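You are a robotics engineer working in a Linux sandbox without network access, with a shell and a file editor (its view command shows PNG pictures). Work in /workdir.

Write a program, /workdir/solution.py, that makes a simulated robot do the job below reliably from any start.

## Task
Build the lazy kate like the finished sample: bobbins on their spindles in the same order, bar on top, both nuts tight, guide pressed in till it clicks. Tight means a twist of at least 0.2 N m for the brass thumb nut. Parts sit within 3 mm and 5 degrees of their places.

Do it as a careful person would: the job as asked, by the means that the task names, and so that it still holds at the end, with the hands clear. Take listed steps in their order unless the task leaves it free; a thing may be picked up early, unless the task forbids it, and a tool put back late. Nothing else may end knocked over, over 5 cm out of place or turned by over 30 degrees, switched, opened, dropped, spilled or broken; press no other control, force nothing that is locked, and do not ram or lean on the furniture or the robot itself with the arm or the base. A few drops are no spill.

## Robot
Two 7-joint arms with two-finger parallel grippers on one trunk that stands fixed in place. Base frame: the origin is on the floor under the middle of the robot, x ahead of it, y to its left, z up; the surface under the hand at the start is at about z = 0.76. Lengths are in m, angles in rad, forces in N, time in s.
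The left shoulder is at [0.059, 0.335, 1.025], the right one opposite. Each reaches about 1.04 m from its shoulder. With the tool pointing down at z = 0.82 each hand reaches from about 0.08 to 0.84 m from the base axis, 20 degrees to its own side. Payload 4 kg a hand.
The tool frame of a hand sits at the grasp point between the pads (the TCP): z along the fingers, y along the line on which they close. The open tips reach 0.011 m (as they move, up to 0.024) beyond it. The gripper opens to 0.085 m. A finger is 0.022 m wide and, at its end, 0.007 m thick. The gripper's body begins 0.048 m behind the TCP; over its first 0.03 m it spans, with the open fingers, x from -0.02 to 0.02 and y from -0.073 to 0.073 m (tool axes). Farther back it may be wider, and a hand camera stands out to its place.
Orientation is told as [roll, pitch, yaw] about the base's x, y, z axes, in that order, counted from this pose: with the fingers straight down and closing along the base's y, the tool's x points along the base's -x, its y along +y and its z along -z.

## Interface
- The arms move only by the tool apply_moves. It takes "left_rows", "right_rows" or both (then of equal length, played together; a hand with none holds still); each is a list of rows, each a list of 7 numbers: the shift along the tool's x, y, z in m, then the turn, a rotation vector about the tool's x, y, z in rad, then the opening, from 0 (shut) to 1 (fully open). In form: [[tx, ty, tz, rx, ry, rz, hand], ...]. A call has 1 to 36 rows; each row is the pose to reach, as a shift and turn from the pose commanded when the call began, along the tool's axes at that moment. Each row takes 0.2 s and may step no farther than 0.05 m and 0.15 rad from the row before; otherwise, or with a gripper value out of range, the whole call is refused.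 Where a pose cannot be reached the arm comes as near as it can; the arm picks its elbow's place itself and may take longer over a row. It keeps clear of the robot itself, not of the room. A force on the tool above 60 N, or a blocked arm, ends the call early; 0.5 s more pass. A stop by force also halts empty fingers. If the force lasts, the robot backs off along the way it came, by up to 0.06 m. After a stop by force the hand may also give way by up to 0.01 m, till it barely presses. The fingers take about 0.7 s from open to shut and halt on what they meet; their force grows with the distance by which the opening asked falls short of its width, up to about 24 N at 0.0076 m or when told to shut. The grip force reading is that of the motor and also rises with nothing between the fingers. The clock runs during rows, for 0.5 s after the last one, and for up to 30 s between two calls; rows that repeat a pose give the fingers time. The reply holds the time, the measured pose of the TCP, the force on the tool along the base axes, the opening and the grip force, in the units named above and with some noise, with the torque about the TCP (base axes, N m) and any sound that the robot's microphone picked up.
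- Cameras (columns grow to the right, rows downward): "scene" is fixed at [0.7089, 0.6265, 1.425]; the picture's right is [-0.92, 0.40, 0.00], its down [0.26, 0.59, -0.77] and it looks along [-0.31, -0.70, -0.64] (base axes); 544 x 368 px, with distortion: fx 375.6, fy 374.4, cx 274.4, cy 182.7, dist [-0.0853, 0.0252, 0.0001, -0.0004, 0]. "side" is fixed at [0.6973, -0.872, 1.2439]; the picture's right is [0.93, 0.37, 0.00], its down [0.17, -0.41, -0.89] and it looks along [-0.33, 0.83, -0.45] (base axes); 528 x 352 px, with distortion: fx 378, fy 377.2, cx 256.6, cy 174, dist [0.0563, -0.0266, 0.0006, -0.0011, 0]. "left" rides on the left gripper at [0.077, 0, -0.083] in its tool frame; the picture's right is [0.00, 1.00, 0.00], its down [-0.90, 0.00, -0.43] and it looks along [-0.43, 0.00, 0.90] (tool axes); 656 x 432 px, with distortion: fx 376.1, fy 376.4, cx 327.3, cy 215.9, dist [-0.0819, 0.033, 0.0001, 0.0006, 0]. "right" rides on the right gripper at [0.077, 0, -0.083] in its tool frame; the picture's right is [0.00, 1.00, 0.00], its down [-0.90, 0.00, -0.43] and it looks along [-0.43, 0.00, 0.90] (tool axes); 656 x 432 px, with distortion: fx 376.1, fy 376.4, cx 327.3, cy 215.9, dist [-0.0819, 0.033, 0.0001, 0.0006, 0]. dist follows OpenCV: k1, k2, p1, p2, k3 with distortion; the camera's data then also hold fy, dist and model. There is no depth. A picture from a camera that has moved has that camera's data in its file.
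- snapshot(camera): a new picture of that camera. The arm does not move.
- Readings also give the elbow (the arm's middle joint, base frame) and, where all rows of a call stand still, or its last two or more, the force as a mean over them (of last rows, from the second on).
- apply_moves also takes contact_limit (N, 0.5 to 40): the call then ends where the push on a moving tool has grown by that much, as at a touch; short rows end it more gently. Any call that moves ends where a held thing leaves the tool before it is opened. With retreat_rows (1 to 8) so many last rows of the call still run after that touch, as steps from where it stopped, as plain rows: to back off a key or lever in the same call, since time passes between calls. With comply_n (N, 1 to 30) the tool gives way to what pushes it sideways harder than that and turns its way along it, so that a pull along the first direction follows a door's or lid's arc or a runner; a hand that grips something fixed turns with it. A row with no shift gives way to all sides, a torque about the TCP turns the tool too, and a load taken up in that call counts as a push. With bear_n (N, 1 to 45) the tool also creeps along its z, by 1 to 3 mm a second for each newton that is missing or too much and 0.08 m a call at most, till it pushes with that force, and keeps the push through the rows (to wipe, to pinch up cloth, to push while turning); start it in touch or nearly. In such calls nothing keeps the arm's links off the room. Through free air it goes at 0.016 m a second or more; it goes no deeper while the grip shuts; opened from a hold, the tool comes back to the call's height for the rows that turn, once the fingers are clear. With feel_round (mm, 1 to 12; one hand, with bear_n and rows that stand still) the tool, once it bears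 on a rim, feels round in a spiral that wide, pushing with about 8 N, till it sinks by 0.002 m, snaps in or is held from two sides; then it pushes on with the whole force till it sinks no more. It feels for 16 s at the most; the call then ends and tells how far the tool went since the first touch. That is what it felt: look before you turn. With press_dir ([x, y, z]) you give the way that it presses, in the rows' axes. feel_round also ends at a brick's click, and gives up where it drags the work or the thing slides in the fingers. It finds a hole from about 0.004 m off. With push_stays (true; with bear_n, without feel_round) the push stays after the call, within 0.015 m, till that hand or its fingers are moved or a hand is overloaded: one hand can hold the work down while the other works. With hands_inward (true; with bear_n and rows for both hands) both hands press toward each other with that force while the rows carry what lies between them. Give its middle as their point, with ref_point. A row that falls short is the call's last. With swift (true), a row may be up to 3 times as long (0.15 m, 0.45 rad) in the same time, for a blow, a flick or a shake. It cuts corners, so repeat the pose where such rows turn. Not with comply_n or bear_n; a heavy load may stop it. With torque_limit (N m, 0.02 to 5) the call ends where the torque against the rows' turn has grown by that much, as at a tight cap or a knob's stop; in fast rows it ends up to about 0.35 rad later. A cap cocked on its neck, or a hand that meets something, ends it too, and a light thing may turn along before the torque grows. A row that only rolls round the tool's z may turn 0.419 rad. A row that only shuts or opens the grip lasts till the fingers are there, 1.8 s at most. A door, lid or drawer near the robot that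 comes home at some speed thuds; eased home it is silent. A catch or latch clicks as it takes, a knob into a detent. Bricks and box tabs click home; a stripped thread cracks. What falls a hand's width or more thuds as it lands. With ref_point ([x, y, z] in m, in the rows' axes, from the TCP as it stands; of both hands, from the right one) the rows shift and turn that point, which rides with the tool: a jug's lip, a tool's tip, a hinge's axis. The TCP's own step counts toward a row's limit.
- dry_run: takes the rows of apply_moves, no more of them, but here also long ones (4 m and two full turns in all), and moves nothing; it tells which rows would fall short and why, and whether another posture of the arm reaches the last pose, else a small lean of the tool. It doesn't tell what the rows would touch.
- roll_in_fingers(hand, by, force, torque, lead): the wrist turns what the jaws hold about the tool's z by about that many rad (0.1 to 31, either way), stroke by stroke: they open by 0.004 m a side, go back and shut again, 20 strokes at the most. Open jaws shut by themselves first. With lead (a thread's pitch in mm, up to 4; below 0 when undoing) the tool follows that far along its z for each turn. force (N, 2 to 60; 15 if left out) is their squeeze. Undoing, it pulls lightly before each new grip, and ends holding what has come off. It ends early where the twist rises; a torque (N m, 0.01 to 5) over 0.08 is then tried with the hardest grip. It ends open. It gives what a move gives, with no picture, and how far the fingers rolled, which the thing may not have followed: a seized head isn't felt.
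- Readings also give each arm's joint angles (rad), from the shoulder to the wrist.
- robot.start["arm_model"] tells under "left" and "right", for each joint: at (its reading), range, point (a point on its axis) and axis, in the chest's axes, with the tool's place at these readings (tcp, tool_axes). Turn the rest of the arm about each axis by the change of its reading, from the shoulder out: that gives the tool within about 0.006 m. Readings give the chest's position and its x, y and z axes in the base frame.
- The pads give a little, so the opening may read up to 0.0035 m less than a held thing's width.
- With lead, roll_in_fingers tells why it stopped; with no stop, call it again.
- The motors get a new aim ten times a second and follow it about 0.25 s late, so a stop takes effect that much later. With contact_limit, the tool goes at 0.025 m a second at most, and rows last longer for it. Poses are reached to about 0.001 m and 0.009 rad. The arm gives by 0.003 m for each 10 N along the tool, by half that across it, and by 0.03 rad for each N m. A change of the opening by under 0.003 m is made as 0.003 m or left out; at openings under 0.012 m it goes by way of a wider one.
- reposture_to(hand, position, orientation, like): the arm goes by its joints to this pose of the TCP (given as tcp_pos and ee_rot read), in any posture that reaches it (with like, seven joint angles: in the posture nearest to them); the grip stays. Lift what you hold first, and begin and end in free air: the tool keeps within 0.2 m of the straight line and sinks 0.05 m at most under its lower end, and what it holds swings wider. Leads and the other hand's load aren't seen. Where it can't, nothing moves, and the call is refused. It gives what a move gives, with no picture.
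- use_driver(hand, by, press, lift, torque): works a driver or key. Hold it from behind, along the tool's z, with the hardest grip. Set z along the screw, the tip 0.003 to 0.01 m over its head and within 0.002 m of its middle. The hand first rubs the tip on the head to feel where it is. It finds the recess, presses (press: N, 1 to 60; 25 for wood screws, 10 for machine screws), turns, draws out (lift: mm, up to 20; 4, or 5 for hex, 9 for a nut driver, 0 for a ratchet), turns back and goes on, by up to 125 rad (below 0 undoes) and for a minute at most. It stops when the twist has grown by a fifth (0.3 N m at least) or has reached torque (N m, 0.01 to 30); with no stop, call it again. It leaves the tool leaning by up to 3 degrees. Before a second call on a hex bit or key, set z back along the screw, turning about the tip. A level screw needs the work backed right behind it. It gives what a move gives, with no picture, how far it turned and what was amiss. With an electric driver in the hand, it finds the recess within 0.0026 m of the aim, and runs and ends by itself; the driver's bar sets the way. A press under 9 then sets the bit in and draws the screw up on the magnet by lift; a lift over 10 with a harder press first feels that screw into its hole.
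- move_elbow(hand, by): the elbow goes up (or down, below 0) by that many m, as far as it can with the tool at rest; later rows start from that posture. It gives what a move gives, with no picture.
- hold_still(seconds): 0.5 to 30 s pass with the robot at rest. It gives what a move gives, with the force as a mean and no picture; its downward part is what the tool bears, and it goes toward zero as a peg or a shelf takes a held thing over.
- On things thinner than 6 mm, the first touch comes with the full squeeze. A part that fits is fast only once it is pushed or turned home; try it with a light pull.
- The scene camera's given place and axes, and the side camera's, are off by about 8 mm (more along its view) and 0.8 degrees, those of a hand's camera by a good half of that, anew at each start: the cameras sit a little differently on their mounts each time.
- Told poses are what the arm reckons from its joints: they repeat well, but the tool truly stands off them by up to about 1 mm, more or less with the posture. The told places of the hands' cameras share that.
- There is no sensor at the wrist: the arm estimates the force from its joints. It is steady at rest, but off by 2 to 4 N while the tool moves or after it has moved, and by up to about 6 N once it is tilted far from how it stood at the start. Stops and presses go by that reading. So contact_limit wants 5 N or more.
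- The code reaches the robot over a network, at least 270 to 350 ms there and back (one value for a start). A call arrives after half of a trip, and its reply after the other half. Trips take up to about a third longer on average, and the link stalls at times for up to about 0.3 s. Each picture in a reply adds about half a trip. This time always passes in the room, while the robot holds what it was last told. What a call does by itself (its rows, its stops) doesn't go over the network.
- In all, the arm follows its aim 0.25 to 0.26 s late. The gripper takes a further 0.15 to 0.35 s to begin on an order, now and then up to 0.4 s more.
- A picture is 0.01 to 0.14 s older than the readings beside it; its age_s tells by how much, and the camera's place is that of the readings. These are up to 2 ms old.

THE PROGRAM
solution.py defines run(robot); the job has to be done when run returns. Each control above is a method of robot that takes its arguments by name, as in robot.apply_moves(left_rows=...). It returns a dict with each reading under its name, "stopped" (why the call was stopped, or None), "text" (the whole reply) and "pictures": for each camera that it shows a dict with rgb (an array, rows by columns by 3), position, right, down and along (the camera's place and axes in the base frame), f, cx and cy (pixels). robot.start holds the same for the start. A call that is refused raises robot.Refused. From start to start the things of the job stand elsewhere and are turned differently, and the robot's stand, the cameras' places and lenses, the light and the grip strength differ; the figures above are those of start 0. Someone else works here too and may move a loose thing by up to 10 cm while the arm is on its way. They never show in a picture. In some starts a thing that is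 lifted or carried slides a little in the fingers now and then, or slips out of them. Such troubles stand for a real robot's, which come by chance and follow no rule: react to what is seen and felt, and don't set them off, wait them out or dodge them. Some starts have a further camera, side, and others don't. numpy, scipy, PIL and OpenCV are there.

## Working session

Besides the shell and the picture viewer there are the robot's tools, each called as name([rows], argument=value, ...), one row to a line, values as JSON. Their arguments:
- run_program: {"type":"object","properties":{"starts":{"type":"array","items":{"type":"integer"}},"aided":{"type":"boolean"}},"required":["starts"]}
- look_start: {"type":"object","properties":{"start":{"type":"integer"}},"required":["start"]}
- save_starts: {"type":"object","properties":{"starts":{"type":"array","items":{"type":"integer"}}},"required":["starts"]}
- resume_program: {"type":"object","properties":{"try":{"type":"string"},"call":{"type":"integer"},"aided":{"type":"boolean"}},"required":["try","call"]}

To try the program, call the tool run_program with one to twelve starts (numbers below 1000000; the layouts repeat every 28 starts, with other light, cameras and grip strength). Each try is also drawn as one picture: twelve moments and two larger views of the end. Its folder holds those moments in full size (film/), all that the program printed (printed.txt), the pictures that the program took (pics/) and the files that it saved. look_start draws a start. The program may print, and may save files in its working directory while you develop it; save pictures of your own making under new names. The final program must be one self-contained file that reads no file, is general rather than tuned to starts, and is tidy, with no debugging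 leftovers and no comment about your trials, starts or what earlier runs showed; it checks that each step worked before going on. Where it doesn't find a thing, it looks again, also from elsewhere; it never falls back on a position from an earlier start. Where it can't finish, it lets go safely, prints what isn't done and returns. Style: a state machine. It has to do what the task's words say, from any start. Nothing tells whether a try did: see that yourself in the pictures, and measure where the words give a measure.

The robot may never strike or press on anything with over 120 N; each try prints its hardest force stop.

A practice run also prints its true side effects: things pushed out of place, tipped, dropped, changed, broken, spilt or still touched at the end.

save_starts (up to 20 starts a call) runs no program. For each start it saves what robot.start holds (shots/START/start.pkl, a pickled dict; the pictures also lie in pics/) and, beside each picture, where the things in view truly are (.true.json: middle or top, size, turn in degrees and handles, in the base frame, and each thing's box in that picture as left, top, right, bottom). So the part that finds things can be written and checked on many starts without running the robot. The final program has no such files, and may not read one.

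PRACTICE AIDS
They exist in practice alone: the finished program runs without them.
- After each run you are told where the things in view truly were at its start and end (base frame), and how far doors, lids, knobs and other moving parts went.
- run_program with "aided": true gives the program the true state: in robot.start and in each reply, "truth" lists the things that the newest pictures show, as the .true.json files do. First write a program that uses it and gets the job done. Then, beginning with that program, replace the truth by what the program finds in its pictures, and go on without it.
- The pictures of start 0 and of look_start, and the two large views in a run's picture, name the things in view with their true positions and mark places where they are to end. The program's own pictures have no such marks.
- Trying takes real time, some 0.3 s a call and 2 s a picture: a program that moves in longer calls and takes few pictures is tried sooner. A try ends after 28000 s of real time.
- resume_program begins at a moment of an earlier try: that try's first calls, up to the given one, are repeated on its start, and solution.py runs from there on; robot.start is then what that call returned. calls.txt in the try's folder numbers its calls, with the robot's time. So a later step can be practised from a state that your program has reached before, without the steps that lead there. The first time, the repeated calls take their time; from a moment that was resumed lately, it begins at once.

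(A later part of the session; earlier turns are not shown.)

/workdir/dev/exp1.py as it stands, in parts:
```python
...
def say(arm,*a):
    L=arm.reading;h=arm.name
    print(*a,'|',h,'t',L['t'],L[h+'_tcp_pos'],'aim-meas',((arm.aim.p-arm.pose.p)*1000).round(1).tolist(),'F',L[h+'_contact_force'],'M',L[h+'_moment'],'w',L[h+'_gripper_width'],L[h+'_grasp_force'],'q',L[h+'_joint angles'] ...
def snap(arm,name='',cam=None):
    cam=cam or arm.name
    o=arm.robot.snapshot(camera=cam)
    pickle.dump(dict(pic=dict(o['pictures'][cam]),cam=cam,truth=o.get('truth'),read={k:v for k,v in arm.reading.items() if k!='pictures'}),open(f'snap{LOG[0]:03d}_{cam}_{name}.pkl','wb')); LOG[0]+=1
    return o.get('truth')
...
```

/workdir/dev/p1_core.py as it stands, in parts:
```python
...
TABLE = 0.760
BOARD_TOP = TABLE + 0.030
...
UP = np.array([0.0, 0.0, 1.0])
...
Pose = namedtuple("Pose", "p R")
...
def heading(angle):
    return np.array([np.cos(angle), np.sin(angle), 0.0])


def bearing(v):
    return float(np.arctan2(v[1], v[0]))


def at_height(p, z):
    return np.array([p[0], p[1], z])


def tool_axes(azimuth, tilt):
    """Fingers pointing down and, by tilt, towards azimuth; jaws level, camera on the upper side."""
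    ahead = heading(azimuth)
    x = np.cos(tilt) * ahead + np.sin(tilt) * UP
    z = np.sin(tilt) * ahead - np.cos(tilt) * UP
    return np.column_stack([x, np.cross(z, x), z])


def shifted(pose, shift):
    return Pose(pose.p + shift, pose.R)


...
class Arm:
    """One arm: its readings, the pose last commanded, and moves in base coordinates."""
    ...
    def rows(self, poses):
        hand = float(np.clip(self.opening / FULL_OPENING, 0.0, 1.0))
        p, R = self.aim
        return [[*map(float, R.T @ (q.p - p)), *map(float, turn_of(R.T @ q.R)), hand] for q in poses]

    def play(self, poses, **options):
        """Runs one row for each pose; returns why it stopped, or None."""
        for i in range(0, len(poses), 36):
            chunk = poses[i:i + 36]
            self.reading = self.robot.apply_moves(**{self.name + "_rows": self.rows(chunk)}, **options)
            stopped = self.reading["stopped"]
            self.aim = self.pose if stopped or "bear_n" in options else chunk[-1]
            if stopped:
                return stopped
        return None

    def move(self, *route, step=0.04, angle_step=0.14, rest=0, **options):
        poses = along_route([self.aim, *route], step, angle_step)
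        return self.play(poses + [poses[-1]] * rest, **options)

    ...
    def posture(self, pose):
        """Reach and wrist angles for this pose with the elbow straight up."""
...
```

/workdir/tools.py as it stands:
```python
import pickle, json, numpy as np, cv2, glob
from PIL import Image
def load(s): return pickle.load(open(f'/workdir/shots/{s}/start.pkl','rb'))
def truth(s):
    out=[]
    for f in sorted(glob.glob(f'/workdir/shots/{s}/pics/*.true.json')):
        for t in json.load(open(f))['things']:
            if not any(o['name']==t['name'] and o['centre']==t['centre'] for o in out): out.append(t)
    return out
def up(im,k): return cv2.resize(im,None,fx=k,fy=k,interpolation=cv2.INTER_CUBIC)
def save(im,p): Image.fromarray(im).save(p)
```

run_program(starts=[112,113,114,115], aided=true)

```text
start 112: the program ran to its end; ended at 70 s after 36 calls; force stops 0; side effects: none; picture: runs/011_start112/film.png
truly, at the start (base frame, m): wooden spindle middle [0.628, 0.303, 0.84], turned -73.0 degrees; red bobbin middle [0.496, 0.077, 0.809], turned 10.0 degrees; wooden spindle middle [0.642, 0.255, 0.84], turned -73.0 degrees; yellow bobbin middle [0.484, 0.208, 0.809], turned -56.0 degrees; wooden spindle middle [0.657, 0.207, 0.84], turned -73.0 degrees; blue bobbin middle [0.468, 0.305, 0.809], turned -171.0 degrees; top bar middle [0.484, -0.348, 0.767], turned -90.0 degrees; brass thumb nut middle [0.513, -0.178, 0.768], turned -10.0 degrees; brass thumb nut middle [0.462, -0.038, 0.768], turned -155.0 degrees; white thread guide middle [0.564, 0.222, 0.788], turned -47.0 degrees; lazy kate base middle [0.613, -0.06, 0.842], turned -90.0 degrees; finished sample kate middle [0.633, -0.365, 0.854], turned -90.0 degrees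; spindle stand middle [0.65, 0.231, 0.776], turned -73.0 degrees
truly, at the end (base frame, m): wooden spindle middle [0.628, 0.303, 0.84], turned -73.0 degrees; red bobbin middle [0.496, 0.077, 0.809], turned 10.0 degrees; wooden spindle middle [0.642, 0.255, 0.84], turned -73.0 degrees; yellow bobbin middle [0.484, 0.208, 0.809], turned -56.0 degrees; wooden spindle middle [0.657, 0.207, 0.84], turned -73.0 degrees; blue bobbin middle [0.468, 0.305, 0.809], turned -171.0 degrees; top bar middle [0.484, -0.348, 0.767], turned -90.0 degrees; brass thumb nut middle [0.513, -0.178, 0.768], turned -10.0 degrees; brass thumb nut middle [0.462, -0.038, 0.768], turned -155.0 degrees; white thread guide middle [0.564, 0.222, 0.788], turned -47.0 degrees; finished sample kate middle [0.633, -0.365, 0.854], turned -90.0 degrees; spindle stand middle [0.65, 0.231, 0.776], turned -73.0 degrees; ball winder crank middle [0.76, -0.47, 0.823], turned to 0.0 degrees (shut 0.0, open 360.0)
truly, parts that move: ball winder crank turns from 0 (shut) to 360 (open) degrees: 0 at the start, 0 to 0 on the way, 0 at the end; ball winder chuck turns from 0 (shut) to 360 (open) degrees: 0 at the start, 0 to 0 on the way, 0 at the end
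[0.463, 0.0506, 0.9442] aim-meas [0.1, -1.0, 0.3] F [2.7, -0.1, 2.5] M [0.17, 0.56, 0.04] w 0.0853 0.0 q [0.656, 0.333, 0.08, 2.482, 0.075, -0.623, -0.063] None {}
survey | right t 43.9 [0.4463, -0.4397, 1.0722] aim-meas [-0.1, -0.3, -0.3] F [-1.0, 0.7, -0.5] M [-0.07, -0.11, -0.11] w 0.0853 0.0 q [-0.826, -0.049, -0.387, 1.916, -0.26, 0.881, 0.56] None {}
survey | right t 46.3 [0.5665, -0.2999, 1.0719] aim-meas [-0.3, -0.1, 0.0] F [-0.2, 0.7, -0.1] M [-0.09, -0.06, -0.04] w 0.0853 0.1 q [-0.435, 0.229, -0.637, 1.662, 0.267, 0.869, -0.29] None {}
survey | right t 48.8 [0.4459, -0.1599, 1.0714] aim-meas [0.3, -0.1, 0.5] F [-0.6, 0.3, -0.3] M [0.05, -0.06, -0.14] w 0.0853 0.0 q [-0.141, 0.042, -0.75, 1.845, 0.347, 0.922, -0.768] None {}
survey | right t 51.2 [0.5663, -0.0198, 1.0718] aim-meas [-0.1, -0.2, 0.1] F [-0.5, 0.4, -2.2] M [0.08, -0.31, -0.04] w 0.0853 0.1 q [0.278, 0.525, -0.714, 1.297, 0.724, 1.203, -1.065] None {}
calib [0.44, 0.0, 0.48, -0.0] | right t 53.5 [0.5307, -0.1025, 0.983] aim-meas [0.3, -0.4, -0.6] F [-0.8, 0.3, -1.3] M [0.08, -0.05, -0.15] w 0.0853 0.1 q [-0.23, 0.421, -0.92, 1.868, 0.721, 0.6, -0.623] None {}
calib [0.54, 0.69, 1.07, -1.72] | right t 56.4 [0.5931, -0.1767, 0.9817] aim-meas [-0.2, 0.5, -0.4] F [-1.8, 0.6, -0.9] M [-0.04, -0.17, -0.28] w 0.0853 0.0 q [-0.689, 1.052, -1.496, 1.485, 0.682, 1.058, 0.686] None {}
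calib [0.54, -0.69, 1.07, 1.72] | right t 60.6 [0.511, -0.0091, 0.9808] aim-meas [-0.4, -0.1, 0.5] F [-1.4, 2.1, -0.3] M [-0.12, -0.17, -0.1] w 0.0853 0.1 q [0.956, 0.534, 0.042, 1.534, 0.667, 1.04, -1.702] None {}
calib [0.21, -3.14, 0.72, 3.14] | right t 64.8 [0.457, -0.1241, 0.9499] aim-meas [-9.2, -19.8, -5.4] F [0.3, 0.8, 0.5] M [0.09, 0.25, -0.26] w 0.0853 0.1 q [0.251, 0.26, -0.454, 2.525, 2.512, 0.611, -2.756] None {}
............................................................................................................................................................................................................................................................................................................................................................................................................................................................................................................................................................................................................................................................................................................................

start 113: the program ran to its end; ended at 62 s after 36 calls; force stops 0; side effects: none; picture: runs/011_start113/film.png
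truly, at the start (base frame, m): wooden spindle middle [0.615, 0.447, 0.84], turned -88.0 degrees; red bobbin middle [0.645, 0.579, 0.809], turned 11.0 degrees; wooden spindle middle [0.617, 0.397, 0.84], turned -88.0 degrees; yellow bobbin middle [0.533, 0.577, 0.809], turned 98.0 degrees; wooden spindle middle [0.619, 0.347, 0.84], turned -88.0 degrees; blue bobbin middle [0.521, 0.25, 0.809], turned 17.0 degrees; top bar middle [0.594, -0.205, 0.767], turned -90.0 degrees; brass thumb nut middle [0.527, 0.161, 0.768], turned 136.0 degrees; brass thumb nut middle [0.523, 0.067, 0.768], turned -166.0 degrees; white thread guide middle [0.651, 0.427, 0.788], turned 151.0 degrees; spindle stand middle [0.618, 0.372, 0.776], turned -88.0 degrees; lazy kate base middle [0.664, 0.09, 0.842], turned -90.0 degrees; finished sample kate middle [0.683, -0.215, 0.854], turned -90.0 degrees
truly, at the end (base frame, m): wooden spindle middle [0.615, 0.447, 0.84], turned -88.0 degrees; red bobbin middle [0.645, 0.579, 0.809], turned 11.0 degrees; wooden spindle middle [0.617, 0.397, 0.84], turned -88.0 degrees; yellow bobbin middle [0.533, 0.577, 0.809], turned 98.0 degrees; wooden spindle middle [0.619, 0.347, 0.84], turned -88.0 degrees; blue bobbin middle [0.521, 0.25, 0.809], turned 17.0 degrees; top bar middle [0.594, -0.205, 0.767], turned -90.0 degrees; brass thumb nut middle [0.527, 0.161, 0.768], turned 136.0 degrees; brass thumb nut middle [0.523, 0.067, 0.768], turned -166.0 degrees; white thread guide middle [0.651, 0.427, 0.788], turned 151.0 degrees; finished sample kate middle [0.683, -0.215, 0.854], turned -90.0 degrees
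truly, parts that move: ball winder crank turns from 0 (shut) to 360 (open) degrees: 0 at the start, 0 to 0 on the way, 0 at the end; ball winder chuck turns from 0 (shut) to 360 (open) degrees: 0 at the start, 0 to 0 on the way, 0 at the end
4 [-0.1831, 0.4418, 0.9594] aim-meas [676.1, -281.0, -14.9] F [1.7, 2.5, 0.1] M [-0.24, 0.31, -0.12] w 0.0851 0.0 q [0.084, -0.695, 2.611, 1.621, 0.209, 1.752, -2.84] None {}
survey | right t 34.5 [0.4467, -0.4399, 1.0727] aim-meas [-0.5, -0.1, -0.8] F [-0.5, -0.3, -0.7] M [0.13, -0.32, -0.15] w 0.0851 0.0 q [-0.82, -0.052, -0.377, 1.92, -0.271, 0.878, 0.576] None {}
survey | right t 37.1 [0.5666, -0.2989, 1.072] aim-meas [-0.4, -1.1, -0.1] F [-0.5, -0.4, 0.8] M [0.08, -0.33, -0.05] w 0.0851 0.0 q [-0.429, 0.227, -0.63, 1.663, 0.265, 0.866, -0.286] None {}
survey | right t 39.6 [0.4455, -0.1601, 1.072] aim-meas [0.7, 0.1, -0.1] F [0.3, -0.8, -0.3] M [0.26, -0.21, 0.03] w 0.0851 0.0 q [-0.138, 0.04, -0.747, 1.847, 0.347, 0.92, -0.764] None {}
survey | right t 42.1 [0.5662, -0.0201, 1.0717] aim-meas [0.0, 0.1, 0.2] F [-0.6, -1.5, -0.2] M [0.32, -0.24, -0.12] w 0.0851 0.1 q [0.281, 0.524, -0.705, 1.3, 0.723, 1.199, -1.059] None {}
calib [0.55, 0.0, 0.63, -0.0] | right t 44.6 [0.5891, 0.0346, 0.9824] aim-meas [0.4, -0.1, 0.0] F [1.0, -0.5, 0.1] M [-0.03, -0.07, 0.06] w 0.0851 0.0 q [0.101, 0.686, -0.874, 1.471, 0.822, 0.796, -0.585] None {}
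calib [0.64, 0.62, 1.2, -1.49] | right t 47.6 [0.6621, -0.0281, 0.9814] aim-meas [-0.4, -0.5, -0.1] F [0.2, 2.1, 0.3] M [-0.3, -0.16, 0.04] w 0.0851 0.0 q [-0.216, 1.147, -1.395, 1.004, 0.702, 1.222, 0.803] None {}
calib [0.64, -0.62, 1.2, 1.49] | right t 51.7 [0.5547, 0.1242, 0.9815] aim-meas [0.4, -0.1, -0.2] F [-1.9, -0.2, 0.8] M [0.16, -0.32, -0.13] w 0.0851 0.0 q [1.145, 0.798, 0.333, 1.063, 0.367, 1.119, -1.358] None {}
calib [0.32, 3.14, 0.52, -3.14] | right t 55.3 [0.5133, -0.0188, 0.9446] aim-meas [0.1, 0.3, -0.1] F [-1.3, 0.8, 0.1] M [0.02, -0.23, -0.29] w 0.0851 0.1 q [1.428, 0.677, 1.199, 2.33, 0.805, -0.813, -1.03] None {}
............................................................................................................................................................................................................................................................................................................................................................................................................................................................................................................................................................................................................................................................................................................................

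start 114: the program crashed; ended at 23 s after 10 calls; force stops 0; side effects: none; picture: runs/011_start114/film.png
truly, at the start (base frame, m): wooden spindle middle [0.698, 0.366, 0.84], turned -91.0 degrees; red bobbin middle [0.685, 0.492, 0.809], turned -81.0 degrees; wooden spindle middle [0.697, 0.316, 0.84], turned -91.0 degrees; yellow bobbin middle [0.607, 0.407, 0.809], turned -159.0 degrees; wooden spindle middle [0.695, 0.266, 0.84], turned -91.0 degrees; blue bobbin middle [0.615, 0.303, 0.809], turned 33.0 degrees; top bar middle [0.624, -0.298, 0.767], turned -74.0 degrees; brass thumb nut middle [0.624, 0.076, 0.768], turned -155.0 degrees; brass thumb nut middle [0.665, -0.078, 0.768], turned -176.0 degrees; white thread guide middle [0.617, 0.148, 0.788], turned -87.0 degrees
truly, at the end (base frame, m): wooden spindle middle [0.698, 0.366, 0.84], turned -91.0 degrees; red bobbin middle [0.685, 0.492, 0.809], turned -81.0 degrees; wooden spindle middle [0.697, 0.316, 0.84], turned -91.0 degrees; yellow bobbin middle [0.607, 0.407, 0.809], turned -159.0 degrees; wooden spindle middle [0.695, 0.266, 0.84], turned -91.0 degrees; blue bobbin middle [0.615, 0.303, 0.809], turned 33.0 degrees; top bar middle [0.624, -0.298, 0.767], turned -74.0 degrees; brass thumb nut middle [0.624, 0.076, 0.768], turned -155.0 degrees; brass thumb nut middle [0.665, -0.078, 0.768], turned -176.0 degrees; white thread guide middle [0.617, 0.148, 0.788], turned -87.0 degrees
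flip | left t 5.5 [0.4193, 0.3916, 1.0796] aim-meas [20.7, 58.4, 0.4] F [-0.2, -2.4, 1.8] M [0.39, -0.22, 0.14] w 0.0851 0.1 q [0.646, 0.934, 2.115, 1.616, -0.857, 2.049, -3.054] None {}
flip | right t 13.0 [0.4401, -0.45, 1.0808] aim-meas [-0.1, 0.0, -0.8] F [0.1, 0.6, 4.1] M [-0.16, 0.16, 0.07] w 0.0851 0.0 q [-0.843, -0.061, -0.36, 1.899, -0.278, 0.92, 0.607] None {}
survey | left t 14.0 [0.4217, 0.391, 1.0784] aim-meas [24.5, 109.0, -6.5] F [-1.1, -0.9, 1.7] M [0.27, -0.13, 0.05] w 0.0851 0.1 q [0.644, 0.937, 2.108, 1.614, -0.862, 2.049, -3.06] None {}
survey | left t 16.5 [0.2458, 0.3169, 1.0254] aim-meas [340.4, 43.1, 46.5] F [0.9, -1.3, 0.4] M [0.29, 0.14, -0.05] w 0.0851 0.0 q [1.07, 0.958, 2.536, 2.168, -0.49, 1.883, -2.787] None {}
survey | left t 19.4 [0.1588, 0.4888, 1.0736] aim-meas [287.4, -268.8, -1.7] F [0.9, -1.8, 0.8] M [0.36, 0.19, -0.03] w 0.0851 0.1 q [0.871, 0.442, 2.489, 1.995, -0.244, 1.585, -2.672] None {}
survey | left t 21.9 [-0.0169, 0.4135, 1.0211] aim-meas [603.1, -333.5, 50.8] F [3.2, -1.0, 1.9] M [0.22, 0.6, -0.1] w 0.0851 0.1 q [0.627, 0.445, 3.063, 2.253, 0.033, 1.374, -1.918] None {}
Traceback (most recent call last):
  File "solution.py", line 208, in run
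    b=[t for t in T if t['name']=='lazy kate base'][0]['centre']; b=np.array([b[0]+0.005,b[1],BOARD_TOP])
      ~~~~~~~~~~~~~~~~~~~~~~~~~~~~~~~~~~~~~~~~~~~~~^^^
IndexError: list index out of range

start 115: the program ran to its end; ended at 65 s after 36 calls; force stops 0; side effects: none; picture: runs/011_start115/film.png
truly, at the start (base frame, m): wooden spindle middle [0.657, 0.324, 0.84], turned -93.0 degrees; red bobbin middle [0.572, 0.185, 0.809], turned -4.0 degrees; wooden spindle middle [0.654, 0.274, 0.84], turned -93.0 degrees; yellow bobbin middle [0.609, 0.443, 0.809], turned 130.0 degrees; wooden spindle middle [0.651, 0.224, 0.84], turned -93.0 degrees; blue bobbin middle [0.564, 0.281, 0.809], turned -42.0 degrees; top bar middle [0.574, -0.301, 0.767], turned -81.0 degrees; brass thumb nut middle [0.604, -0.044, 0.768], turned 14.0 degrees; brass thumb nut middle [0.6, -0.108, 0.768], turned 43.0 degrees; white thread guide middle [0.721, 0.399, 0.788], turned 124.0 degrees; lazy kate base middle [0.714, -0.01, 0.842], turned -90.0 degrees; finished sample kate middle [0.734, -0.315, 0.854], turned -90.0 degrees
truly, at the end (base frame, m): wooden spindle middle [0.657, 0.324, 0.84], turned -93.0 degrees; red bobbin middle [0.572, 0.185, 0.809], turned -4.0 degrees; wooden spindle middle [0.654, 0.274, 0.84], turned -93.0 degrees; yellow bobbin middle [0.609, 0.443, 0.809], turned 130.0 degrees; wooden spindle middle [0.651, 0.224, 0.84], turned -93.0 degrees; blue bobbin middle [0.564, 0.281, 0.809], turned -42.0 degrees; top bar middle [0.574, -0.301, 0.767], turned -81.0 degrees; brass thumb nut middle [0.604, -0.044, 0.768], turned 14.0 degrees; brass thumb nut middle [0.6, -0.108, 0.768], turned 43.0 degrees; white thread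 guide middle [0.721, 0.399, 0.788], turned 124.0 degrees; finished sample kate middle [0.734, -0.315, 0.854], turned -90.0 degrees
truly, parts that move: ball winder crank turns from 0 (shut) to 360 (open) degrees: 0 at the start, 0 to 0 on the way, 0 at the end; ball winder chuck turns from 0 (shut) to 360 (open) degrees: 0 at the start, 0 to 0 on the way, 0 at the end
14] | left t 33.5 [-0.1723, 0.4634, 0.958] aim-meas [723.2, -385.4, -13.5] F [3.7, -1.0, -1.0] M [-0.11, -0.08, -0.18] w 0.0853 0.2 q [0.291, -0.613, 2.745, 1.663, 0.211, 1.681, -2.728] None {}
survey | right t 37.6 [0.4464, -0.4397, 1.0715] aim-meas [-0.2, -0.3, 0.4] F [0.1, -1.9, 1.3] M [0.13, 0.23, 0.06] w 0.0853 0.1 q [-0.848, -0.049, -0.405, 1.92, -0.271, 0.88, 0.578] None {}
survey | right t 40.4 [0.5665, -0.2992, 1.0714] aim-meas [-0.3, -0.8, 0.5] F [0.2, -1.9, 0.1] M [0.1, 0.17, 0.0] w 0.0853 0.1 q [-0.435, 0.227, -0.634, 1.665, 0.26, 0.864, -0.279] None {}
survey | right t 43.0 [0.4454, -0.1601, 1.0722] aim-meas [0.8, 0.1, -0.3] F [1.1, -0.2, 1.1] M [-0.08, 0.38, -0.14] w 0.0853 0.0 q [-0.145, 0.038, -0.75, 1.847, 0.34, 0.916, -0.754] None {}
survey | right t 45.6 [0.566, -0.0192, 1.0717] aim-meas [0.2, -0.8, 0.2] F [0.9, -1.9, -0.2] M [0.04, 0.27, -0.03] w 0.0853 0.0 q [0.281, 0.522, -0.705, 1.3, 0.719, 1.194, -1.058] None {}
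calib [0.54, -0.0, 0.62, 0.0] | right t 48.0 [0.6318, -0.0531, 0.982] aim-meas [0.2, 0.2, 0.4] F [1.2, -1.9, -2.0] M [0.27, 0.22, 0.12] w 0.0853 0.0 q [-0.049, 0.661, -0.846, 1.496, 0.785, 0.773, -0.562] None {}
calib [0.63, 0.63, 1.18, -1.51] | right t 51.0 [0.6939, -0.1259, 0.981] aim-meas [0.0, -0.3, 0.3] F [1.6, -1.4, -0.8] M [0.23, 0.25, 0.1] w 0.0853 0.1 q [-0.389, 1.129, -1.379, 1.042, 0.677, 1.199, 0.803] None {}
calib [0.63, -0.63, 1.18, 1.51] | right t 55.2 [0.6114, 0.0412, 0.9811] aim-meas [0.2, -0.4, 0.2] F [0.7, -2.7, 0.7] M [0.21, 0.22, -0.02] w 0.0853 0.0 q [1.021, 0.785, 0.374, 1.096, 0.34, 1.101, -1.347] None {}
calib [0.31, 3.14, 0.53, 3.14] | right t 58.8 [0.5486, -0.094, 0.9444] aim-meas [0.2, 0.1, 0.1] F [1.8, 1.2, -2.0] M [-0.1, 0.32, -0.04] w 0.0853 0.0 q [1.255, 0.642, 1.164, 2.351, 0.785, -0.806, -0.976] None {}
............................................................................................................................................................................................................................................................................................................................................................................................................................................................................................................................................................................................................................................................................................................................
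```

```bash
cd /workdir && python3 -c "
from tools import *
for i in (0,1,2,3,8,9,12,13,18,24):
    S=load(i); print(i,S['left_tcp_pos'],S['left_joint angles'],S['left_elbow'],S['right_joint angles'])
"; grep -h "flip" runs/011*/printed.txt | cut -c1-220
cat > tmp/run.py <<'E'
def extra(A): print('   text:',[l for l in A.reading['text'].split('\n') if not l.startswith(('left_','right_','chest','t:'))])
def run(robot):
    L,Rr=Arm(robot,'left'),Arm(robot,'right')
    for A in (L,Rr):
        s=A.side
        R=tool_axes(-s*0.3,0.445); p=[0.44,0.42*s,1.10]
        rot=Rotation.from_matrix(R@np.diag([-1.,1,-1])).as_euler('xyz')
        A.reading=robot.reposture_to(hand=A.name,position=p,orientation=list(map(float,rot)),like=[0,0.1,0,1.8,0,0.8,0]); A.aim=Pose(np.array(p),R); say(A,'rep'); extra(A)
    A=L
    for x in (0.7,0.76,0.8,0.84,0.95):
        print(robot.dry_run(left_rows=A.rows([Pose(np.array([x,0.42,1.1]),A.aim.R)])))
        A.move(Pose(np.array([x,0.42,1.1]),A.aim.R)); say(A,'far',A.posture(A.aim)[0]); extra(A)
    A.move(shifted(A.aim,[-0.2,0,0])); say(A,'back'); extra(A)
    print('.'*2100)
E
cat dev/p1_core.py dev/exp1.py tmp/run.py > solution.py
```

```text
0 [0.4041, 0.219, 1.1056] [-0.162, 0.15, -0.555, 1.529, 0.079, 1.485, 2.747] [0.1181, 0.3461, 1.441] [-0.01, 0.354, -0.679, 1.482, 0.223, 1.384, 2.461]
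1 [0.2267, 0.6334, 1.0544] [-1.045, 0.099, 0.031, 1.728, -0.003, 1.314, -2.063] [0.076, 0.3689, 1.443] [0.3, 0.393, -0.394, 1.304, 0.148, 1.475, 2.457]
2 [0.3521, 0.7026, 1.0378] [-0.668, 0.41, 0.368, 1.384, -0.147, 1.374, -2.101] [0.1901, 0.4401, 1.41] [-0.052, 0.323, -0.707, 1.412, 0.209, 1.482, 2.494]
3 [0.3681, 0.6906, 1.0145] [-0.941, 0.424, -0.113, 1.422, 0.051, 1.297, -2.318] [0.1582, 0.473, 1.4089] [0.288, 0.377, -0.389, 1.326, 0.141, 1.464, 2.477]
8 [0.3375, 0.5423, 1.0917] [-0.351, 0.084, 0.34, 1.628, -0.028, 1.433, -2.447] [0.0931, 0.3482, 1.4441] [-0.567, 0.363, -1.274, 1.518, 0.347, 1.515, 2.433]
9 [0.2519, 0.6212, 1.1145] [-1.026, 0.086, -0.038, 1.55, 0.003, 1.508, -2.152] [0.074, 0.3631, 1.4441] [0.215, 0.351, -0.435, 1.379, 0.147, 1.443, 2.498]
12 [0.2886, 0.5928, 1.0691] [-0.803, 0.096, 0.063, 1.682, -0.007, 1.363, -2.274] [0.084, 0.3632, 1.4439] [-0.286, 0.555, -0.935, 1.452, 0.45, 1.358, 2.471]
13 [0.2731, 0.6065, 1.1173] [-0.915, 0.084, 0.005, 1.543, 0.0, 1.515, -2.224] [0.0771, 0.361, 1.4439] [0.145, 0.396, -0.564, 1.431, 0.213, 1.375, 2.426]
18 [0.4775, 0.4062, 1.0844] [0.572, 0.4, 1.143, 1.443, -0.363, 1.527, -2.587] [0.2071, 0.2459, 1.4099] [0.257, 0.353, -0.398, 1.3, 0.134, 1.515, 2.501]
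24 [0.5146, 0.3581, 1.0226] [0.525, 0.464, 0.915, 1.494, -0.37, 1.365, -2.728] [0.2309, 0.24, 1.3988] [0.269, 0.361, -0.408, 1.223, 0.141, 1.585, 2.489]
flip | left t 6.9 [0.4395, 0.4507, 1.0803] aim-meas [0.5, -0.7, -0.3] F [0.1, -0.5, -0.2] M [0.21, 0.02, 0.29] w 0.0853 0.0 q [-0.876, -0.061, -0.384, 1.901, -0.288, 0.922, 0.62] None {}
flip | right t 13.7 [0.4399, -0.4496, 1.0803] aim-meas [0.1, -0.4, -0.3] F [0.3, 1.3, -0.9] M [0.03, 0.06, -0.1] w 0.0853 0.1 q [-0.846, -0.061, -0.363, 1.901, -0.279, 0.92, 0.604] None {}
flip | left t 3.1 [0.4198, 0.3912, 1.0794] aim-meas [20.2, 58.8, 0.6] F [1.8, 1.1, -0.4] M [-0.23, 0.13, 0.04] w 0.0851 0.1 q [0.649, 0.935, 2.114, 1.614, -0.855, 2.049, -3.06] None {}
flip | right t 11.4 [0.4402, -0.4502, 1.0805] aim-meas [-0.2, 0.2, -0.5] F [-0.8, -0.1, 0.5] M [0.17, -0.23, 0.03] w 0.0851 0.1 q [-0.841, -0.063, -0.351, 1.904, -0.29, 0.915, 0.62] None {}
flip | left t 5.5 [0.4193, 0.3916, 1.0796] aim-meas [20.7, 58.4, 0.4] F [-0.2, -2.4, 1.8] M [0.39, -0.22, 0.14] w 0.0851 0.1 q [0.646, 0.934, 2.115, 1.616, -0.857, 2.049, -3.054] None {}
flip | right t 13.0 [0.4401, -0.45, 1.0808] aim-meas [-0.1, 0.0, -0.8] F [0.1, 0.6, 4.1] M [-0.16, 0.16, 0.07] w 0.0851 0.0 q [-0.843, -0.061, -0.36, 1.899, -0.278, 0.92, 0.607] None {}
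flip | left t 5.4 [0.4195, 0.3913, 1.0792] aim-meas [20.5, 58.7, 0.8] F [0.7, -1.8, -0.5] M [0.23, 0.0, 0.04] w 0.0853 0.1 q [0.649, 0.934, 2.114, 1.618, -0.855, 2.047, -3.056] None {}
flip | right t 12.6 [0.4399, -0.4503, 1.0799] aim-meas [0.1, 0.3, 0.1] F [1.1, 1.1, -0.1] M [-0.23, 0.24, -0.16] w 0.0853 0.0 q [-0.871, -0.059, -0.379, 1.901, -0.291, 0.92, 0.623] None {}
```

run_program(starts=[114], aided=true)

```text
start 114: the program ran to its end; ended at 30 s after 13 calls; force stops 0; side effects: none; picture: runs/012_start114/film.png
truly, at the start (base frame, m): wooden spindle middle [0.698, 0.366, 0.84], turned -91.0 degrees; red bobbin middle [0.685, 0.492, 0.809], turned -81.0 degrees; wooden spindle middle [0.697, 0.316, 0.84], turned -91.0 degrees; yellow bobbin middle [0.607, 0.407, 0.809], turned -159.0 degrees; wooden spindle middle [0.695, 0.266, 0.84], turned -91.0 degrees; blue bobbin middle [0.615, 0.303, 0.809], turned 33.0 degrees; top bar middle [0.624, -0.298, 0.767], turned -74.0 degrees; brass thumb nut middle [0.624, 0.076, 0.768], turned -155.0 degrees; brass thumb nut middle [0.665, -0.078, 0.768], turned -176.0 degrees; white thread guide middle [0.617, 0.148, 0.788], turned -87.0 degrees
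truly, at the end (base frame, m): wooden spindle middle [0.698, 0.366, 0.84], turned -91.0 degrees; red bobbin middle [0.685, 0.492, 0.809], turned -81.0 degrees; wooden spindle middle [0.697, 0.316, 0.84], turned -91.0 degrees; yellow bobbin middle [0.607, 0.407, 0.809], turned -159.0 degrees; wooden spindle middle [0.695, 0.266, 0.84], turned -91.0 degrees; blue bobbin middle [0.615, 0.303, 0.809], turned 33.0 degrees; top bar middle [0.624, -0.298, 0.767], turned -74.0 degrees; brass thumb nut middle [0.624, 0.076, 0.768], turned -155.0 degrees; brass thumb nut middle [0.665, -0.078, 0.768], turned -176.0 degrees; white thread guide middle [0.617, 0.148, 0.788], turned -87.0 degrees; spindle stand middle [0.696, 0.291, 0.776], turned -91.0 degrees
nt 4 at its end (1 is at the shoulder); short by 0.035 m and 0.0 rad)', "left joints allow a turn about the tool's z of: [2.443, -3.491]"]
back | left t 29.7 [0.6227, 0.4194, 1.0963] aim-meas [127.3, 0.6, 3.7] F [1.3, -2.5, 1.2] M [0.29, 0.13, 0.21] w 0.0851 0.0 q [0.257, 0.408, 0.841, 1.4, -0.668, 1.187, 0.965] None {}
   text: ["left joints allow a turn about the tool's z of: [2.269, -4.363]"]
.......................................................................................................................................................................................................................................................................................................................................................................................................................................................................................................................................................................................................................................................................................................................................................................................................................................................................................................................................................................................................................................................................................................................................................................................................................................................................................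.............................................................................................................................................................................................................................................................................................................................................................................................................................................................................................................................................................................................................................................................................................................................................................................................................................................................................................
```

```bash
cd /workdir && cat runs/012*/printed.txt | cut -c1-600 | grep -v '^\.\.\.'
```

```text
rep | left t 9.6 [0.4399, 0.4196, 1.1001] aim-meas [0.1, 0.4, -0.1] F [1.0, 0.3, 1.5] M [0.14, 0.29, -0.08] w 0.0851 0.1 q [0.387, -0.108, 0.782, 1.854, -0.239, 1.035, 0.792] None {}
   text: []
rep | right t 15.4 [0.4398, -0.4202, 1.1005] aim-meas [0.2, 0.2, -0.5] F [0.2, 0.9, 4.0] M [-0.16, 0.17, 0.02] w 0.0851 0.0 q [0.321, -0.103, 0.731, 1.857, -0.26, 1.035, 0.817] None {}
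   text: []
{'stopped': None, 'text': 'every row is in reach', 'every row is in reach': '', 'truth': [{'name': 'wooden spindle', 'centre': [0.698, 0.366, 0.84], 'size': [0.01, 0.01, 0.148], 'yaw': -91.0, 'tilt': 0, 'foot_top_z': [0.766, 0.914]}, {'name': 'red bobbin', 'centre': [0.685, 0.492, 0.809], 'size': [0.052, 0.052, 0.098], 'yaw': -81.0, 'tilt': 0, 'foot_top_z': [0.76, 0.858]}, {'name': 'wooden spindle', 'centre': [0.697, 0.316, 0.84], 'size': [0.01, 0.01, 0.148], 'yaw': -91.0, 'tilt': 0, 'foot_top_z': [0.766, 0.914]}, {'name': 'yellow bobbin', 'centre': [0.607, 0.407, 0.809], 'size': [0.052, 0.052
far 0.6356303090692689 | left t 18.7 [0.7002, 0.4198, 1.1006] aim-meas [-0.2, 0.2, -0.6] F [-0.8, -1.6, 0.1] M [0.29, -0.12, 0.17] w 0.0851 0.1 q [0.126, 0.592, 0.756, 1.08, -0.73, 1.304, 0.864] None {}
   text: ["left joints allow a turn about the tool's z of: [2.443, -4.014]"]
{'stopped': None, 'text': 'every row is in reach', 'every row is in reach': '', 'truth': [{'name': 'wooden spindle', 'centre': [0.698, 0.366, 0.84], 'size': [0.01, 0.01, 0.148], 'yaw': -91.0, 'tilt': 0, 'foot_top_z': [0.766, 0.914]}, {'name': 'red bobbin', 'centre': [0.685, 0.492, 0.809], 'size': [0.052, 0.052, 0.098], 'yaw': -81.0, 'tilt': 0, 'foot_top_z': [0.76, 0.858]}, {'name': 'wooden spindle', 'centre': [0.697, 0.316, 0.84], 'size': [0.01, 0.01, 0.148], 'yaw': -91.0, 'tilt': 0, 'foot_top_z': [0.766, 0.914]}, {'name': 'yellow bobbin', 'centre': [0.607, 0.407, 0.809], 'size': [0.052, 0.052
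far 0.6849560050598923 | left t 20.3 [0.7597, 0.4205, 1.1011] aim-meas [0.3, -0.5, -1.1] F [-0.4, -1.6, 0.3] M [0.22, -0.17, 0.11] w 0.0851 0.1 q [0.024, 0.754, 0.716, 0.759, -0.775, 1.419, 0.747] None {}
   text: ["left joints allow a turn about the tool's z of: [2.443, -3.84]"]
{'stopped': None, 'text': 'every row is in reach', 'every row is in reach': '', 'truth': [{'name': 'wooden spindle', 'centre': [0.698, 0.366, 0.84], 'size': [0.01, 0.01, 0.148], 'yaw': -91.0, 'tilt': 0, 'foot_top_z': [0.766, 0.914]}, {'name': 'red bobbin', 'centre': [0.685, 0.492, 0.809], 'size': [0.052, 0.052, 0.098], 'yaw': -81.0, 'tilt': 0, 'foot_top_z': [0.76, 0.858]}, {'name': 'wooden spindle', 'centre': [0.697, 0.316, 0.84], 'size': [0.01, 0.01, 0.148], 'yaw': -91.0, 'tilt': 0, 'foot_top_z': [0.766, 0.914]}, {'name': 'yellow bobbin', 'centre': [0.607, 0.407, 0.809], 'size': [0.052, 0.052
far 0.7187423888809878 | left t 22.1 [0.8, 0.4202, 1.1005] aim-meas [0.0, -0.2, -0.5] F [-2.1, -1.4, 1.2] M [0.35, -0.14, 0.2] w 0.0851 0.0 q [-0.073, 0.895, 0.684, 0.436, -0.813, 1.527, 0.618] None {}
   text: ["left joints allow a turn about the tool's z of: [2.443, -3.665]"]
{'stopped': None, 'text': 'left hand would fall short: row 1 (row 1: joint 4 at its end (1 is at the shoulder); short by 0.02 m and 0.0 rad; no clear posture reaches the last pose from here; it does with the tool turned by [0.105, -0.227, 0.087] rad about the base axes)', 'left hand would fall short': 'row 1 (row 1: joint 4 at its end (1 is at the shoulder); short by 0.02 m and 0.0 rad; no clear posture reaches the last pose from here; it does with the tool turned by [0.105, -0.227, 0.087] rad about the base axes)', 'truth': [{'name': 'wooden spindle', 'centre': [0.698, 0.366, 0.84], 'size': [
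far 0.7531377790823476 | left t 24.3 [0.8198, 0.4193, 1.0996] aim-meas [20.2, 0.7, 0.4] F [0.4, -1.6, 1.7] M [0.39, 0.11, 0.18] w 0.0851 0.0 q [-0.185, 1.045, 0.728, 0.038, -0.927, 1.669, 0.45] None {}
   text: ['left hand out of reach, approached as far as the arm can: row 1 (row 1: joint 4 at its end (1 is at the shoulder); short by 0.02 m and 0.0 rad)', "left joints allow a turn about the tool's z of: [2.443, -3.491]"]
{'stopped': None, 'text': 'left hand would fall short: row 1 (row 1: joint 4 at its end (1 is at the shoulder); short by 0.108 m and 0.0 rad; no clear posture reaches the last pose from here)', 'left hand would fall short': 'row 1 (row 1: joint 4 at its end (1 is at the shoulder); short by 0.108 m and 0.0 rad; no clear posture reaches the last pose from here)', 'truth': [{'name': 'wooden spindle', 'centre': [0.698, 0.366, 0.84], 'size': [0.01, 0.01, 0.148], 'yaw': -91.0, 'tilt': 0, 'foot_top_z': [0.766, 0.914]}, {'name': 'red bobbin', 'centre': [0.685, 0.492, 0.809], 'size': [0.052, 0.052, 0.0
far 0.8502574429104582 | left t 26.2 [0.8215, 0.4188, 1.0997] aim-meas [128.5, 1.2, 0.3] F [-0.8, -1.1, 1.3] M [0.25, -0.03, 0.12] w 0.0851 0.1 q [-0.187, 1.049, 0.726, 0.03, -0.929, 1.665, 0.447] None {}
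   text: ['left hand out of reach, approached as far as the arm can: row 1 (row 1: joint 4 at its end (1 is at the shoulder); short by 0.035 m and 0.0 rad)', "left joints allow a turn about the tool's z of: [2.443, -3.491]"]
back | left t 29.7 [0.6227, 0.4194, 1.0963] aim-meas [127.3, 0.6, 3.7] F [1.3, -2.5, 1.2] M [0.29, 0.13, 0.21] w 0.0851 0.0 q [0.257, 0.408, 0.841, 1.4, -0.668, 1.187, 0.965] None {}
   text: ["left joints allow a turn about the tool's z of: [2.269, -4.363]"]
```

```bash
cd /workdir && python3 - <<'E'
s=open('dev/p1_core.py').read()
s=s.replace('''            stopped = self.reading["stopped"]
''','''            stopped = self.reading["stopped"] or ("out of reach" if "out of reach" in self.reading["text"] else None)
''')
open('dev/p1_core.py','w').write(s)
E
cat > tmp/run.py <<'E'
CAM=np.array([0.077,0,-0.083])
def view_pose(target,az,tilt,dist,lead=0.17):
    R=tool_axes(az,tilt)
    a=tilt-0.445+lead
    d=np.sin(a)*heading(az)-np.cos(a)*UP
    return Pose(target-dist*d-R@CAM,R)
def run(robot):
    L,Rr=Arm(robot,'left'),Arm(robot,'right')
    T=list(robot.start['truth'])
    for A in (L,Rr):
        s=A.side
        A.move(Pose(at_height(A.aim.p,1.12),A.aim.R))
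        R=tool_axes(0,0.445); p=[0.44,0.45*s,1.10]
        rot=Rotation.from_matrix(R@np.diag([-1.,1,-1])).as_euler('xyz')
        A.reading=robot.reposture_to(hand=A.name,position=p,orientation=list(map(float,rot)),like=[-0.3,0.0,0,1.85,0,0.9,0.3]); A.aim=Pose(np.array(p),R); say(A,'rep')
    for A,pts in ((L,[(0.48,0.5),(0.62,0.36),(0.48,0.22),(0.62,0.08)]),(Rr,[(0.48,-0.44),(0.60,-0.30),(0.48,-0.16),(0.60,-0.02)])):
        for x,y in pts:
            A.move(view_pose(np.array([x,y,TABLE]),0,0.445,0.42,0),rest=1); say(A,'survey'); T+=snap(A,'survey')
        b=[t for t in T if t['name']=='lazy kate base'][0]['centre']; b=np.array([b[0]+0.005,b[1],BOARD_TOP])
        az=bearing(b-A.shoulder)
        for daz,tilt,dist,lead in ((0.9,0.6,0.32,.17),(0,0.35,0.31,.3),(-0.9,0.6,0.32,.17),(0,0.8,0.32,0)):
            A.move(view_pose(b,az+daz,tilt,dist,lead),rest=1); say(A,'calib',np.round(A.posture(A.aim),2).tolist()); snap(A,'calib')
        A.move(Pose(np.array([0.44,0.45*A.side,1.10]),tool_axes(0,0.445)))
    print('.'*2100)
E
cat dev/p1_core.py dev/exp1.py tmp/run.py > solution.py; rm -rf runs/011* runs/012*
```

```text
(no output)
```

run_program(starts=[113,114,116,117,119,120,122,124,126,128,130,139], aided=true)

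```text
start 113: the program ran to its end; ended at 69 s after 38 calls; force stops 0; side effects: none; picture: runs/013_start113/film.png
truly, at the start (base frame, m): wooden spindle middle [0.615, 0.447, 0.84], turned -88.0 degrees; red bobbin middle [0.645, 0.579, 0.809], turned 11.0 degrees; wooden spindle middle [0.617, 0.397, 0.84], turned -88.0 degrees; yellow bobbin middle [0.533, 0.577, 0.809], turned 98.0 degrees; wooden spindle middle [0.619, 0.347, 0.84], turned -88.0 degrees; blue bobbin middle [0.521, 0.25, 0.809], turned 17.0 degrees; top bar middle [0.594, -0.205, 0.767], turned -90.0 degrees; brass thumb nut middle [0.527, 0.161, 0.768], turned 136.0 degrees; brass thumb nut middle [0.523, 0.067, 0.768], turned -166.0 degrees; white thread guide middle [0.651, 0.427, 0.788], turned 151.0 degrees; spindle stand middle [0.618, 0.372, 0.776], turned -88.0 degrees; lazy kate base middle [0.664, 0.09, 0.842], turned -90.0 degrees; finished sample kate middle [0.683, -0.215, 0.854], turned -90.0 degrees
truly, at the end (base frame, m): wooden spindle middle [0.615, 0.447, 0.84], turned -88.0 degrees; red bobbin middle [0.645, 0.579, 0.809], turned 11.0 degrees; wooden spindle middle [0.617, 0.397, 0.84], turned -88.0 degrees; yellow bobbin middle [0.533, 0.577, 0.809], turned 98.0 degrees; wooden spindle middle [0.619, 0.347, 0.84], turned -88.0 degrees; blue bobbin middle [0.521, 0.25, 0.809], turned 17.0 degrees; top bar middle [0.594, -0.205, 0.767], turned -90.0 degrees; brass thumb nut middle [0.527, 0.161, 0.768], turned 136.0 degrees; brass thumb nut middle [0.523, 0.067, 0.768], turned -166.0 degrees; white thread guide middle [0.651, 0.427, 0.788], turned 151.0 degrees; spindle stand middle [0.618, 0.372, 0.776], turned -88.0 degrees
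truly, parts that move: ball winder crank turns from 0 (shut) to 360 (open) degrees: 0 at the start, 0 to 0 on the way, 0 at the end
9] | right t 62.2 [0.5555, 0.1239, 0.9813] aim-meas [-0.4, 0.2, -0.0] F [-0.5, -1.6, 0.7] M [0.41, -0.18, -0.02] w 0.0851 0.0 q [1.093, 0.789, 0.222, 1.061, 0.45, 1.134, -1.401] None {}
calib [0.45, 0.0, 0.03, -0.0] | right t 65.2 [0.5824, 0.0295, 0.9767] aim-meas [0.2, 0.2, 0.3] F [-0.8, 0.9, -0.6] M [0.03, -0.38, -0.19] w 0.0851 0.0 q [0.532, 0.447, -0.086, 1.869, 0.789, 0.031, -0.764] None {}
............................................................................................................................................................................................................................................................................................................................................................................................................................................................................................................................................................................................................................................................................................................................................................................................................................................................................................................................................................................................................................................................................................................................................................................................................................................................................................................................................................................................................................................................................................................................................................................................................................................................................................................................................................................................................................................................................................................................................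........................................................................................................................................................................................................................................

start 114: the program ran to its end; ended at 70 s after 38 calls; force stops 0; side effects: none; picture: runs/013_start114/film.png
truly, at the start (base frame, m): wooden spindle middle [0.698, 0.366, 0.84], turned -91.0 degrees; red bobbin middle [0.685, 0.492, 0.809], turned -81.0 degrees; wooden spindle middle [0.697, 0.316, 0.84], turned -91.0 degrees; yellow bobbin middle [0.607, 0.407, 0.809], turned -159.0 degrees; wooden spindle middle [0.695, 0.266, 0.84], turned -91.0 degrees; blue bobbin middle [0.615, 0.303, 0.809], turned 33.0 degrees; top bar middle [0.624, -0.298, 0.767], turned -74.0 degrees; brass thumb nut middle [0.624, 0.076, 0.768], turned -155.0 degrees; brass thumb nut middle [0.665, -0.078, 0.768], turned -176.0 degrees; white thread guide middle [0.617, 0.148, 0.788], turned -87.0 degrees
truly, at the end (base frame, m): wooden spindle middle [0.698, 0.366, 0.84], turned -91.0 degrees; red bobbin middle [0.685, 0.492, 0.809], turned -81.0 degrees; wooden spindle middle [0.697, 0.316, 0.84], turned -91.0 degrees; yellow bobbin middle [0.607, 0.407, 0.809], turned -159.0 degrees; wooden spindle middle [0.695, 0.266, 0.84], turned -91.0 degrees; blue bobbin middle [0.615, 0.303, 0.809], turned 33.0 degrees; top bar middle [0.624, -0.298, 0.767], turned -74.0 degrees; brass thumb nut middle [0.624, 0.076, 0.768], turned -155.0 degrees; brass thumb nut middle [0.665, -0.078, 0.768], turned -176.0 degrees; white thread guide middle [0.617, 0.148, 0.788], turned -87.0 degrees; spindle stand middle [0.696, 0.291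, 0.776], turned -91.0 degrees
truly, parts that move: ball winder crank turns from 0 (shut) to 360 (open) degrees: 0 at the start, 0 to 0 on the way, 0 at the end; ball winder chuck turns from 0 (shut) to 360 (open) degrees: 0 at the start, 0 to 0 on the way, 0 at the end
.33, 1.35] | right t 62.3 [0.66, 0.088, 0.9815] aim-meas [0.2, -0.2, -0.2] F [-0.8, -0.4, 2.7] M [0.09, 0.08, 0.1] w 0.0851 0.0 q [0.824, 0.96, -0.037, 0.703, 0.618, 1.321, -1.368] None {}
calib [0.5, 0.0, 0.13, -0.0] | right t 65.4 [0.6755, -0.0093, 0.977] aim-meas [0.4, 0.1, -0.0] F [-0.8, 1.0, 4.5] M [-0.36, 0.28, 0.1] w 0.0851 0.1 q [0.276, 0.579, -0.305, 1.656, 0.918, 0.188, -0.822] None {}
...............................................................................................................................................................................................................................................................................................................................................................................................................................................................................................................................................................................................................................................................................................................................................................................................................................................................................................................................................................................................................................................................................................................................................................................................................................................................................................................................................................................................................................................................................................................................................................................................................................................................................................................................................................................................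.....................................................................................................................................................................................................................................................................................................................................................................................

start 116: the program ran to its end; ended at 68 s after 38 calls; force stops 0; side effects: none; picture: runs/013_start116/film.png
truly, at the start (base frame, m): wooden spindle middle [0.639, 0.293, 0.84], turned -95.0 degrees; red bobbin middle [0.466, 0.095, 0.809], turned -68.0 degrees; wooden spindle middle [0.635, 0.243, 0.84], turned -95.0 degrees; yellow bobbin middle [0.443, 0.304, 0.809], turned -64.0 degrees; wooden spindle middle [0.631, 0.193, 0.84], turned -95.0 degrees; blue bobbin middle [0.523, 0.224, 0.809], turned -86.0 degrees; top bar middle [0.486, -0.373, 0.767], turned 74.0 degrees; brass thumb nut middle [0.509, -0.114, 0.768], turned -127.0 degrees; brass thumb nut middle [0.516, -0.205, 0.768], turned -56.0 degrees; white thread guide middle [0.663, 0.213, 0.804], turned 89.0 degrees; spindle stand middle [0.633, 0.218, 0.776], turned -95.0 degrees; lazy kate base middle [0.614, -0.06, 0.842], turned -90.0 degrees; finished sample kate middle [0.634, -0.365, 0.854], turned -90.0 degrees
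truly, at the end (base frame, m): wooden spindle middle [0.639, 0.293, 0.84], turned -95.0 degrees; red bobbin middle [0.466, 0.095, 0.809], turned -68.0 degrees; wooden spindle middle [0.635, 0.243, 0.84], turned -95.0 degrees; yellow bobbin middle [0.443, 0.304, 0.809], turned -64.0 degrees; wooden spindle middle [0.631, 0.193, 0.84], turned -95.0 degrees; blue bobbin middle [0.523, 0.224, 0.809], turned -86.0 degrees; top bar middle [0.486, -0.373, 0.767], turned 74.0 degrees; brass thumb nut middle [0.509, -0.114, 0.768], turned -127.0 degrees; brass thumb nut middle [0.516, -0.205, 0.768], turned -56.0 degrees; white thread guide middle [0.663, 0.213, 0.804], turned 89.0 degrees; finished sample kate middle [0.634, -0.365, 0.854], turned -90.0 degrees; ball winder crank middle [0.76, -0.47, 0.823], turned to 0.0 degrees (shut 0.0, open 360.0); spindle stand middle [0.633, 0.218, 0.776], turned -95.0 degrees
truly, parts that move: ball winder crank turns from 0 (shut) to 360 (open) degrees: 0 at the start, 0 to 0 on the way, 0 at the end; ball winder chuck turns from 0 (shut) to 360 (open) degrees: 0 at the start, 0 to 0 on the way, 0 at the end
right t 59.5 [0.5113, -0.0087, 0.981] aim-meas [0.3, -0.4, 0.3] F [-1.5, -1.8, -0.3] M [0.41, -0.29, 0.23] w 0.0852 0.0 q [1.028, 0.539, 0.155, 1.527, 0.597, 1.021, -1.649] None {}
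calib [0.34, 3.14, 0.11, -3.14] | right t 63.0 [0.5245, -0.1064, 0.977] aim-meas [-0.0, -0.1, -0.0] F [-1.2, -2.4, -0.9] M [0.62, -0.06, 0.01] w 0.0852 0.1 q [1.204, 0.298, 0.948, 2.246, 1.227, -0.316, -1.267] None {}
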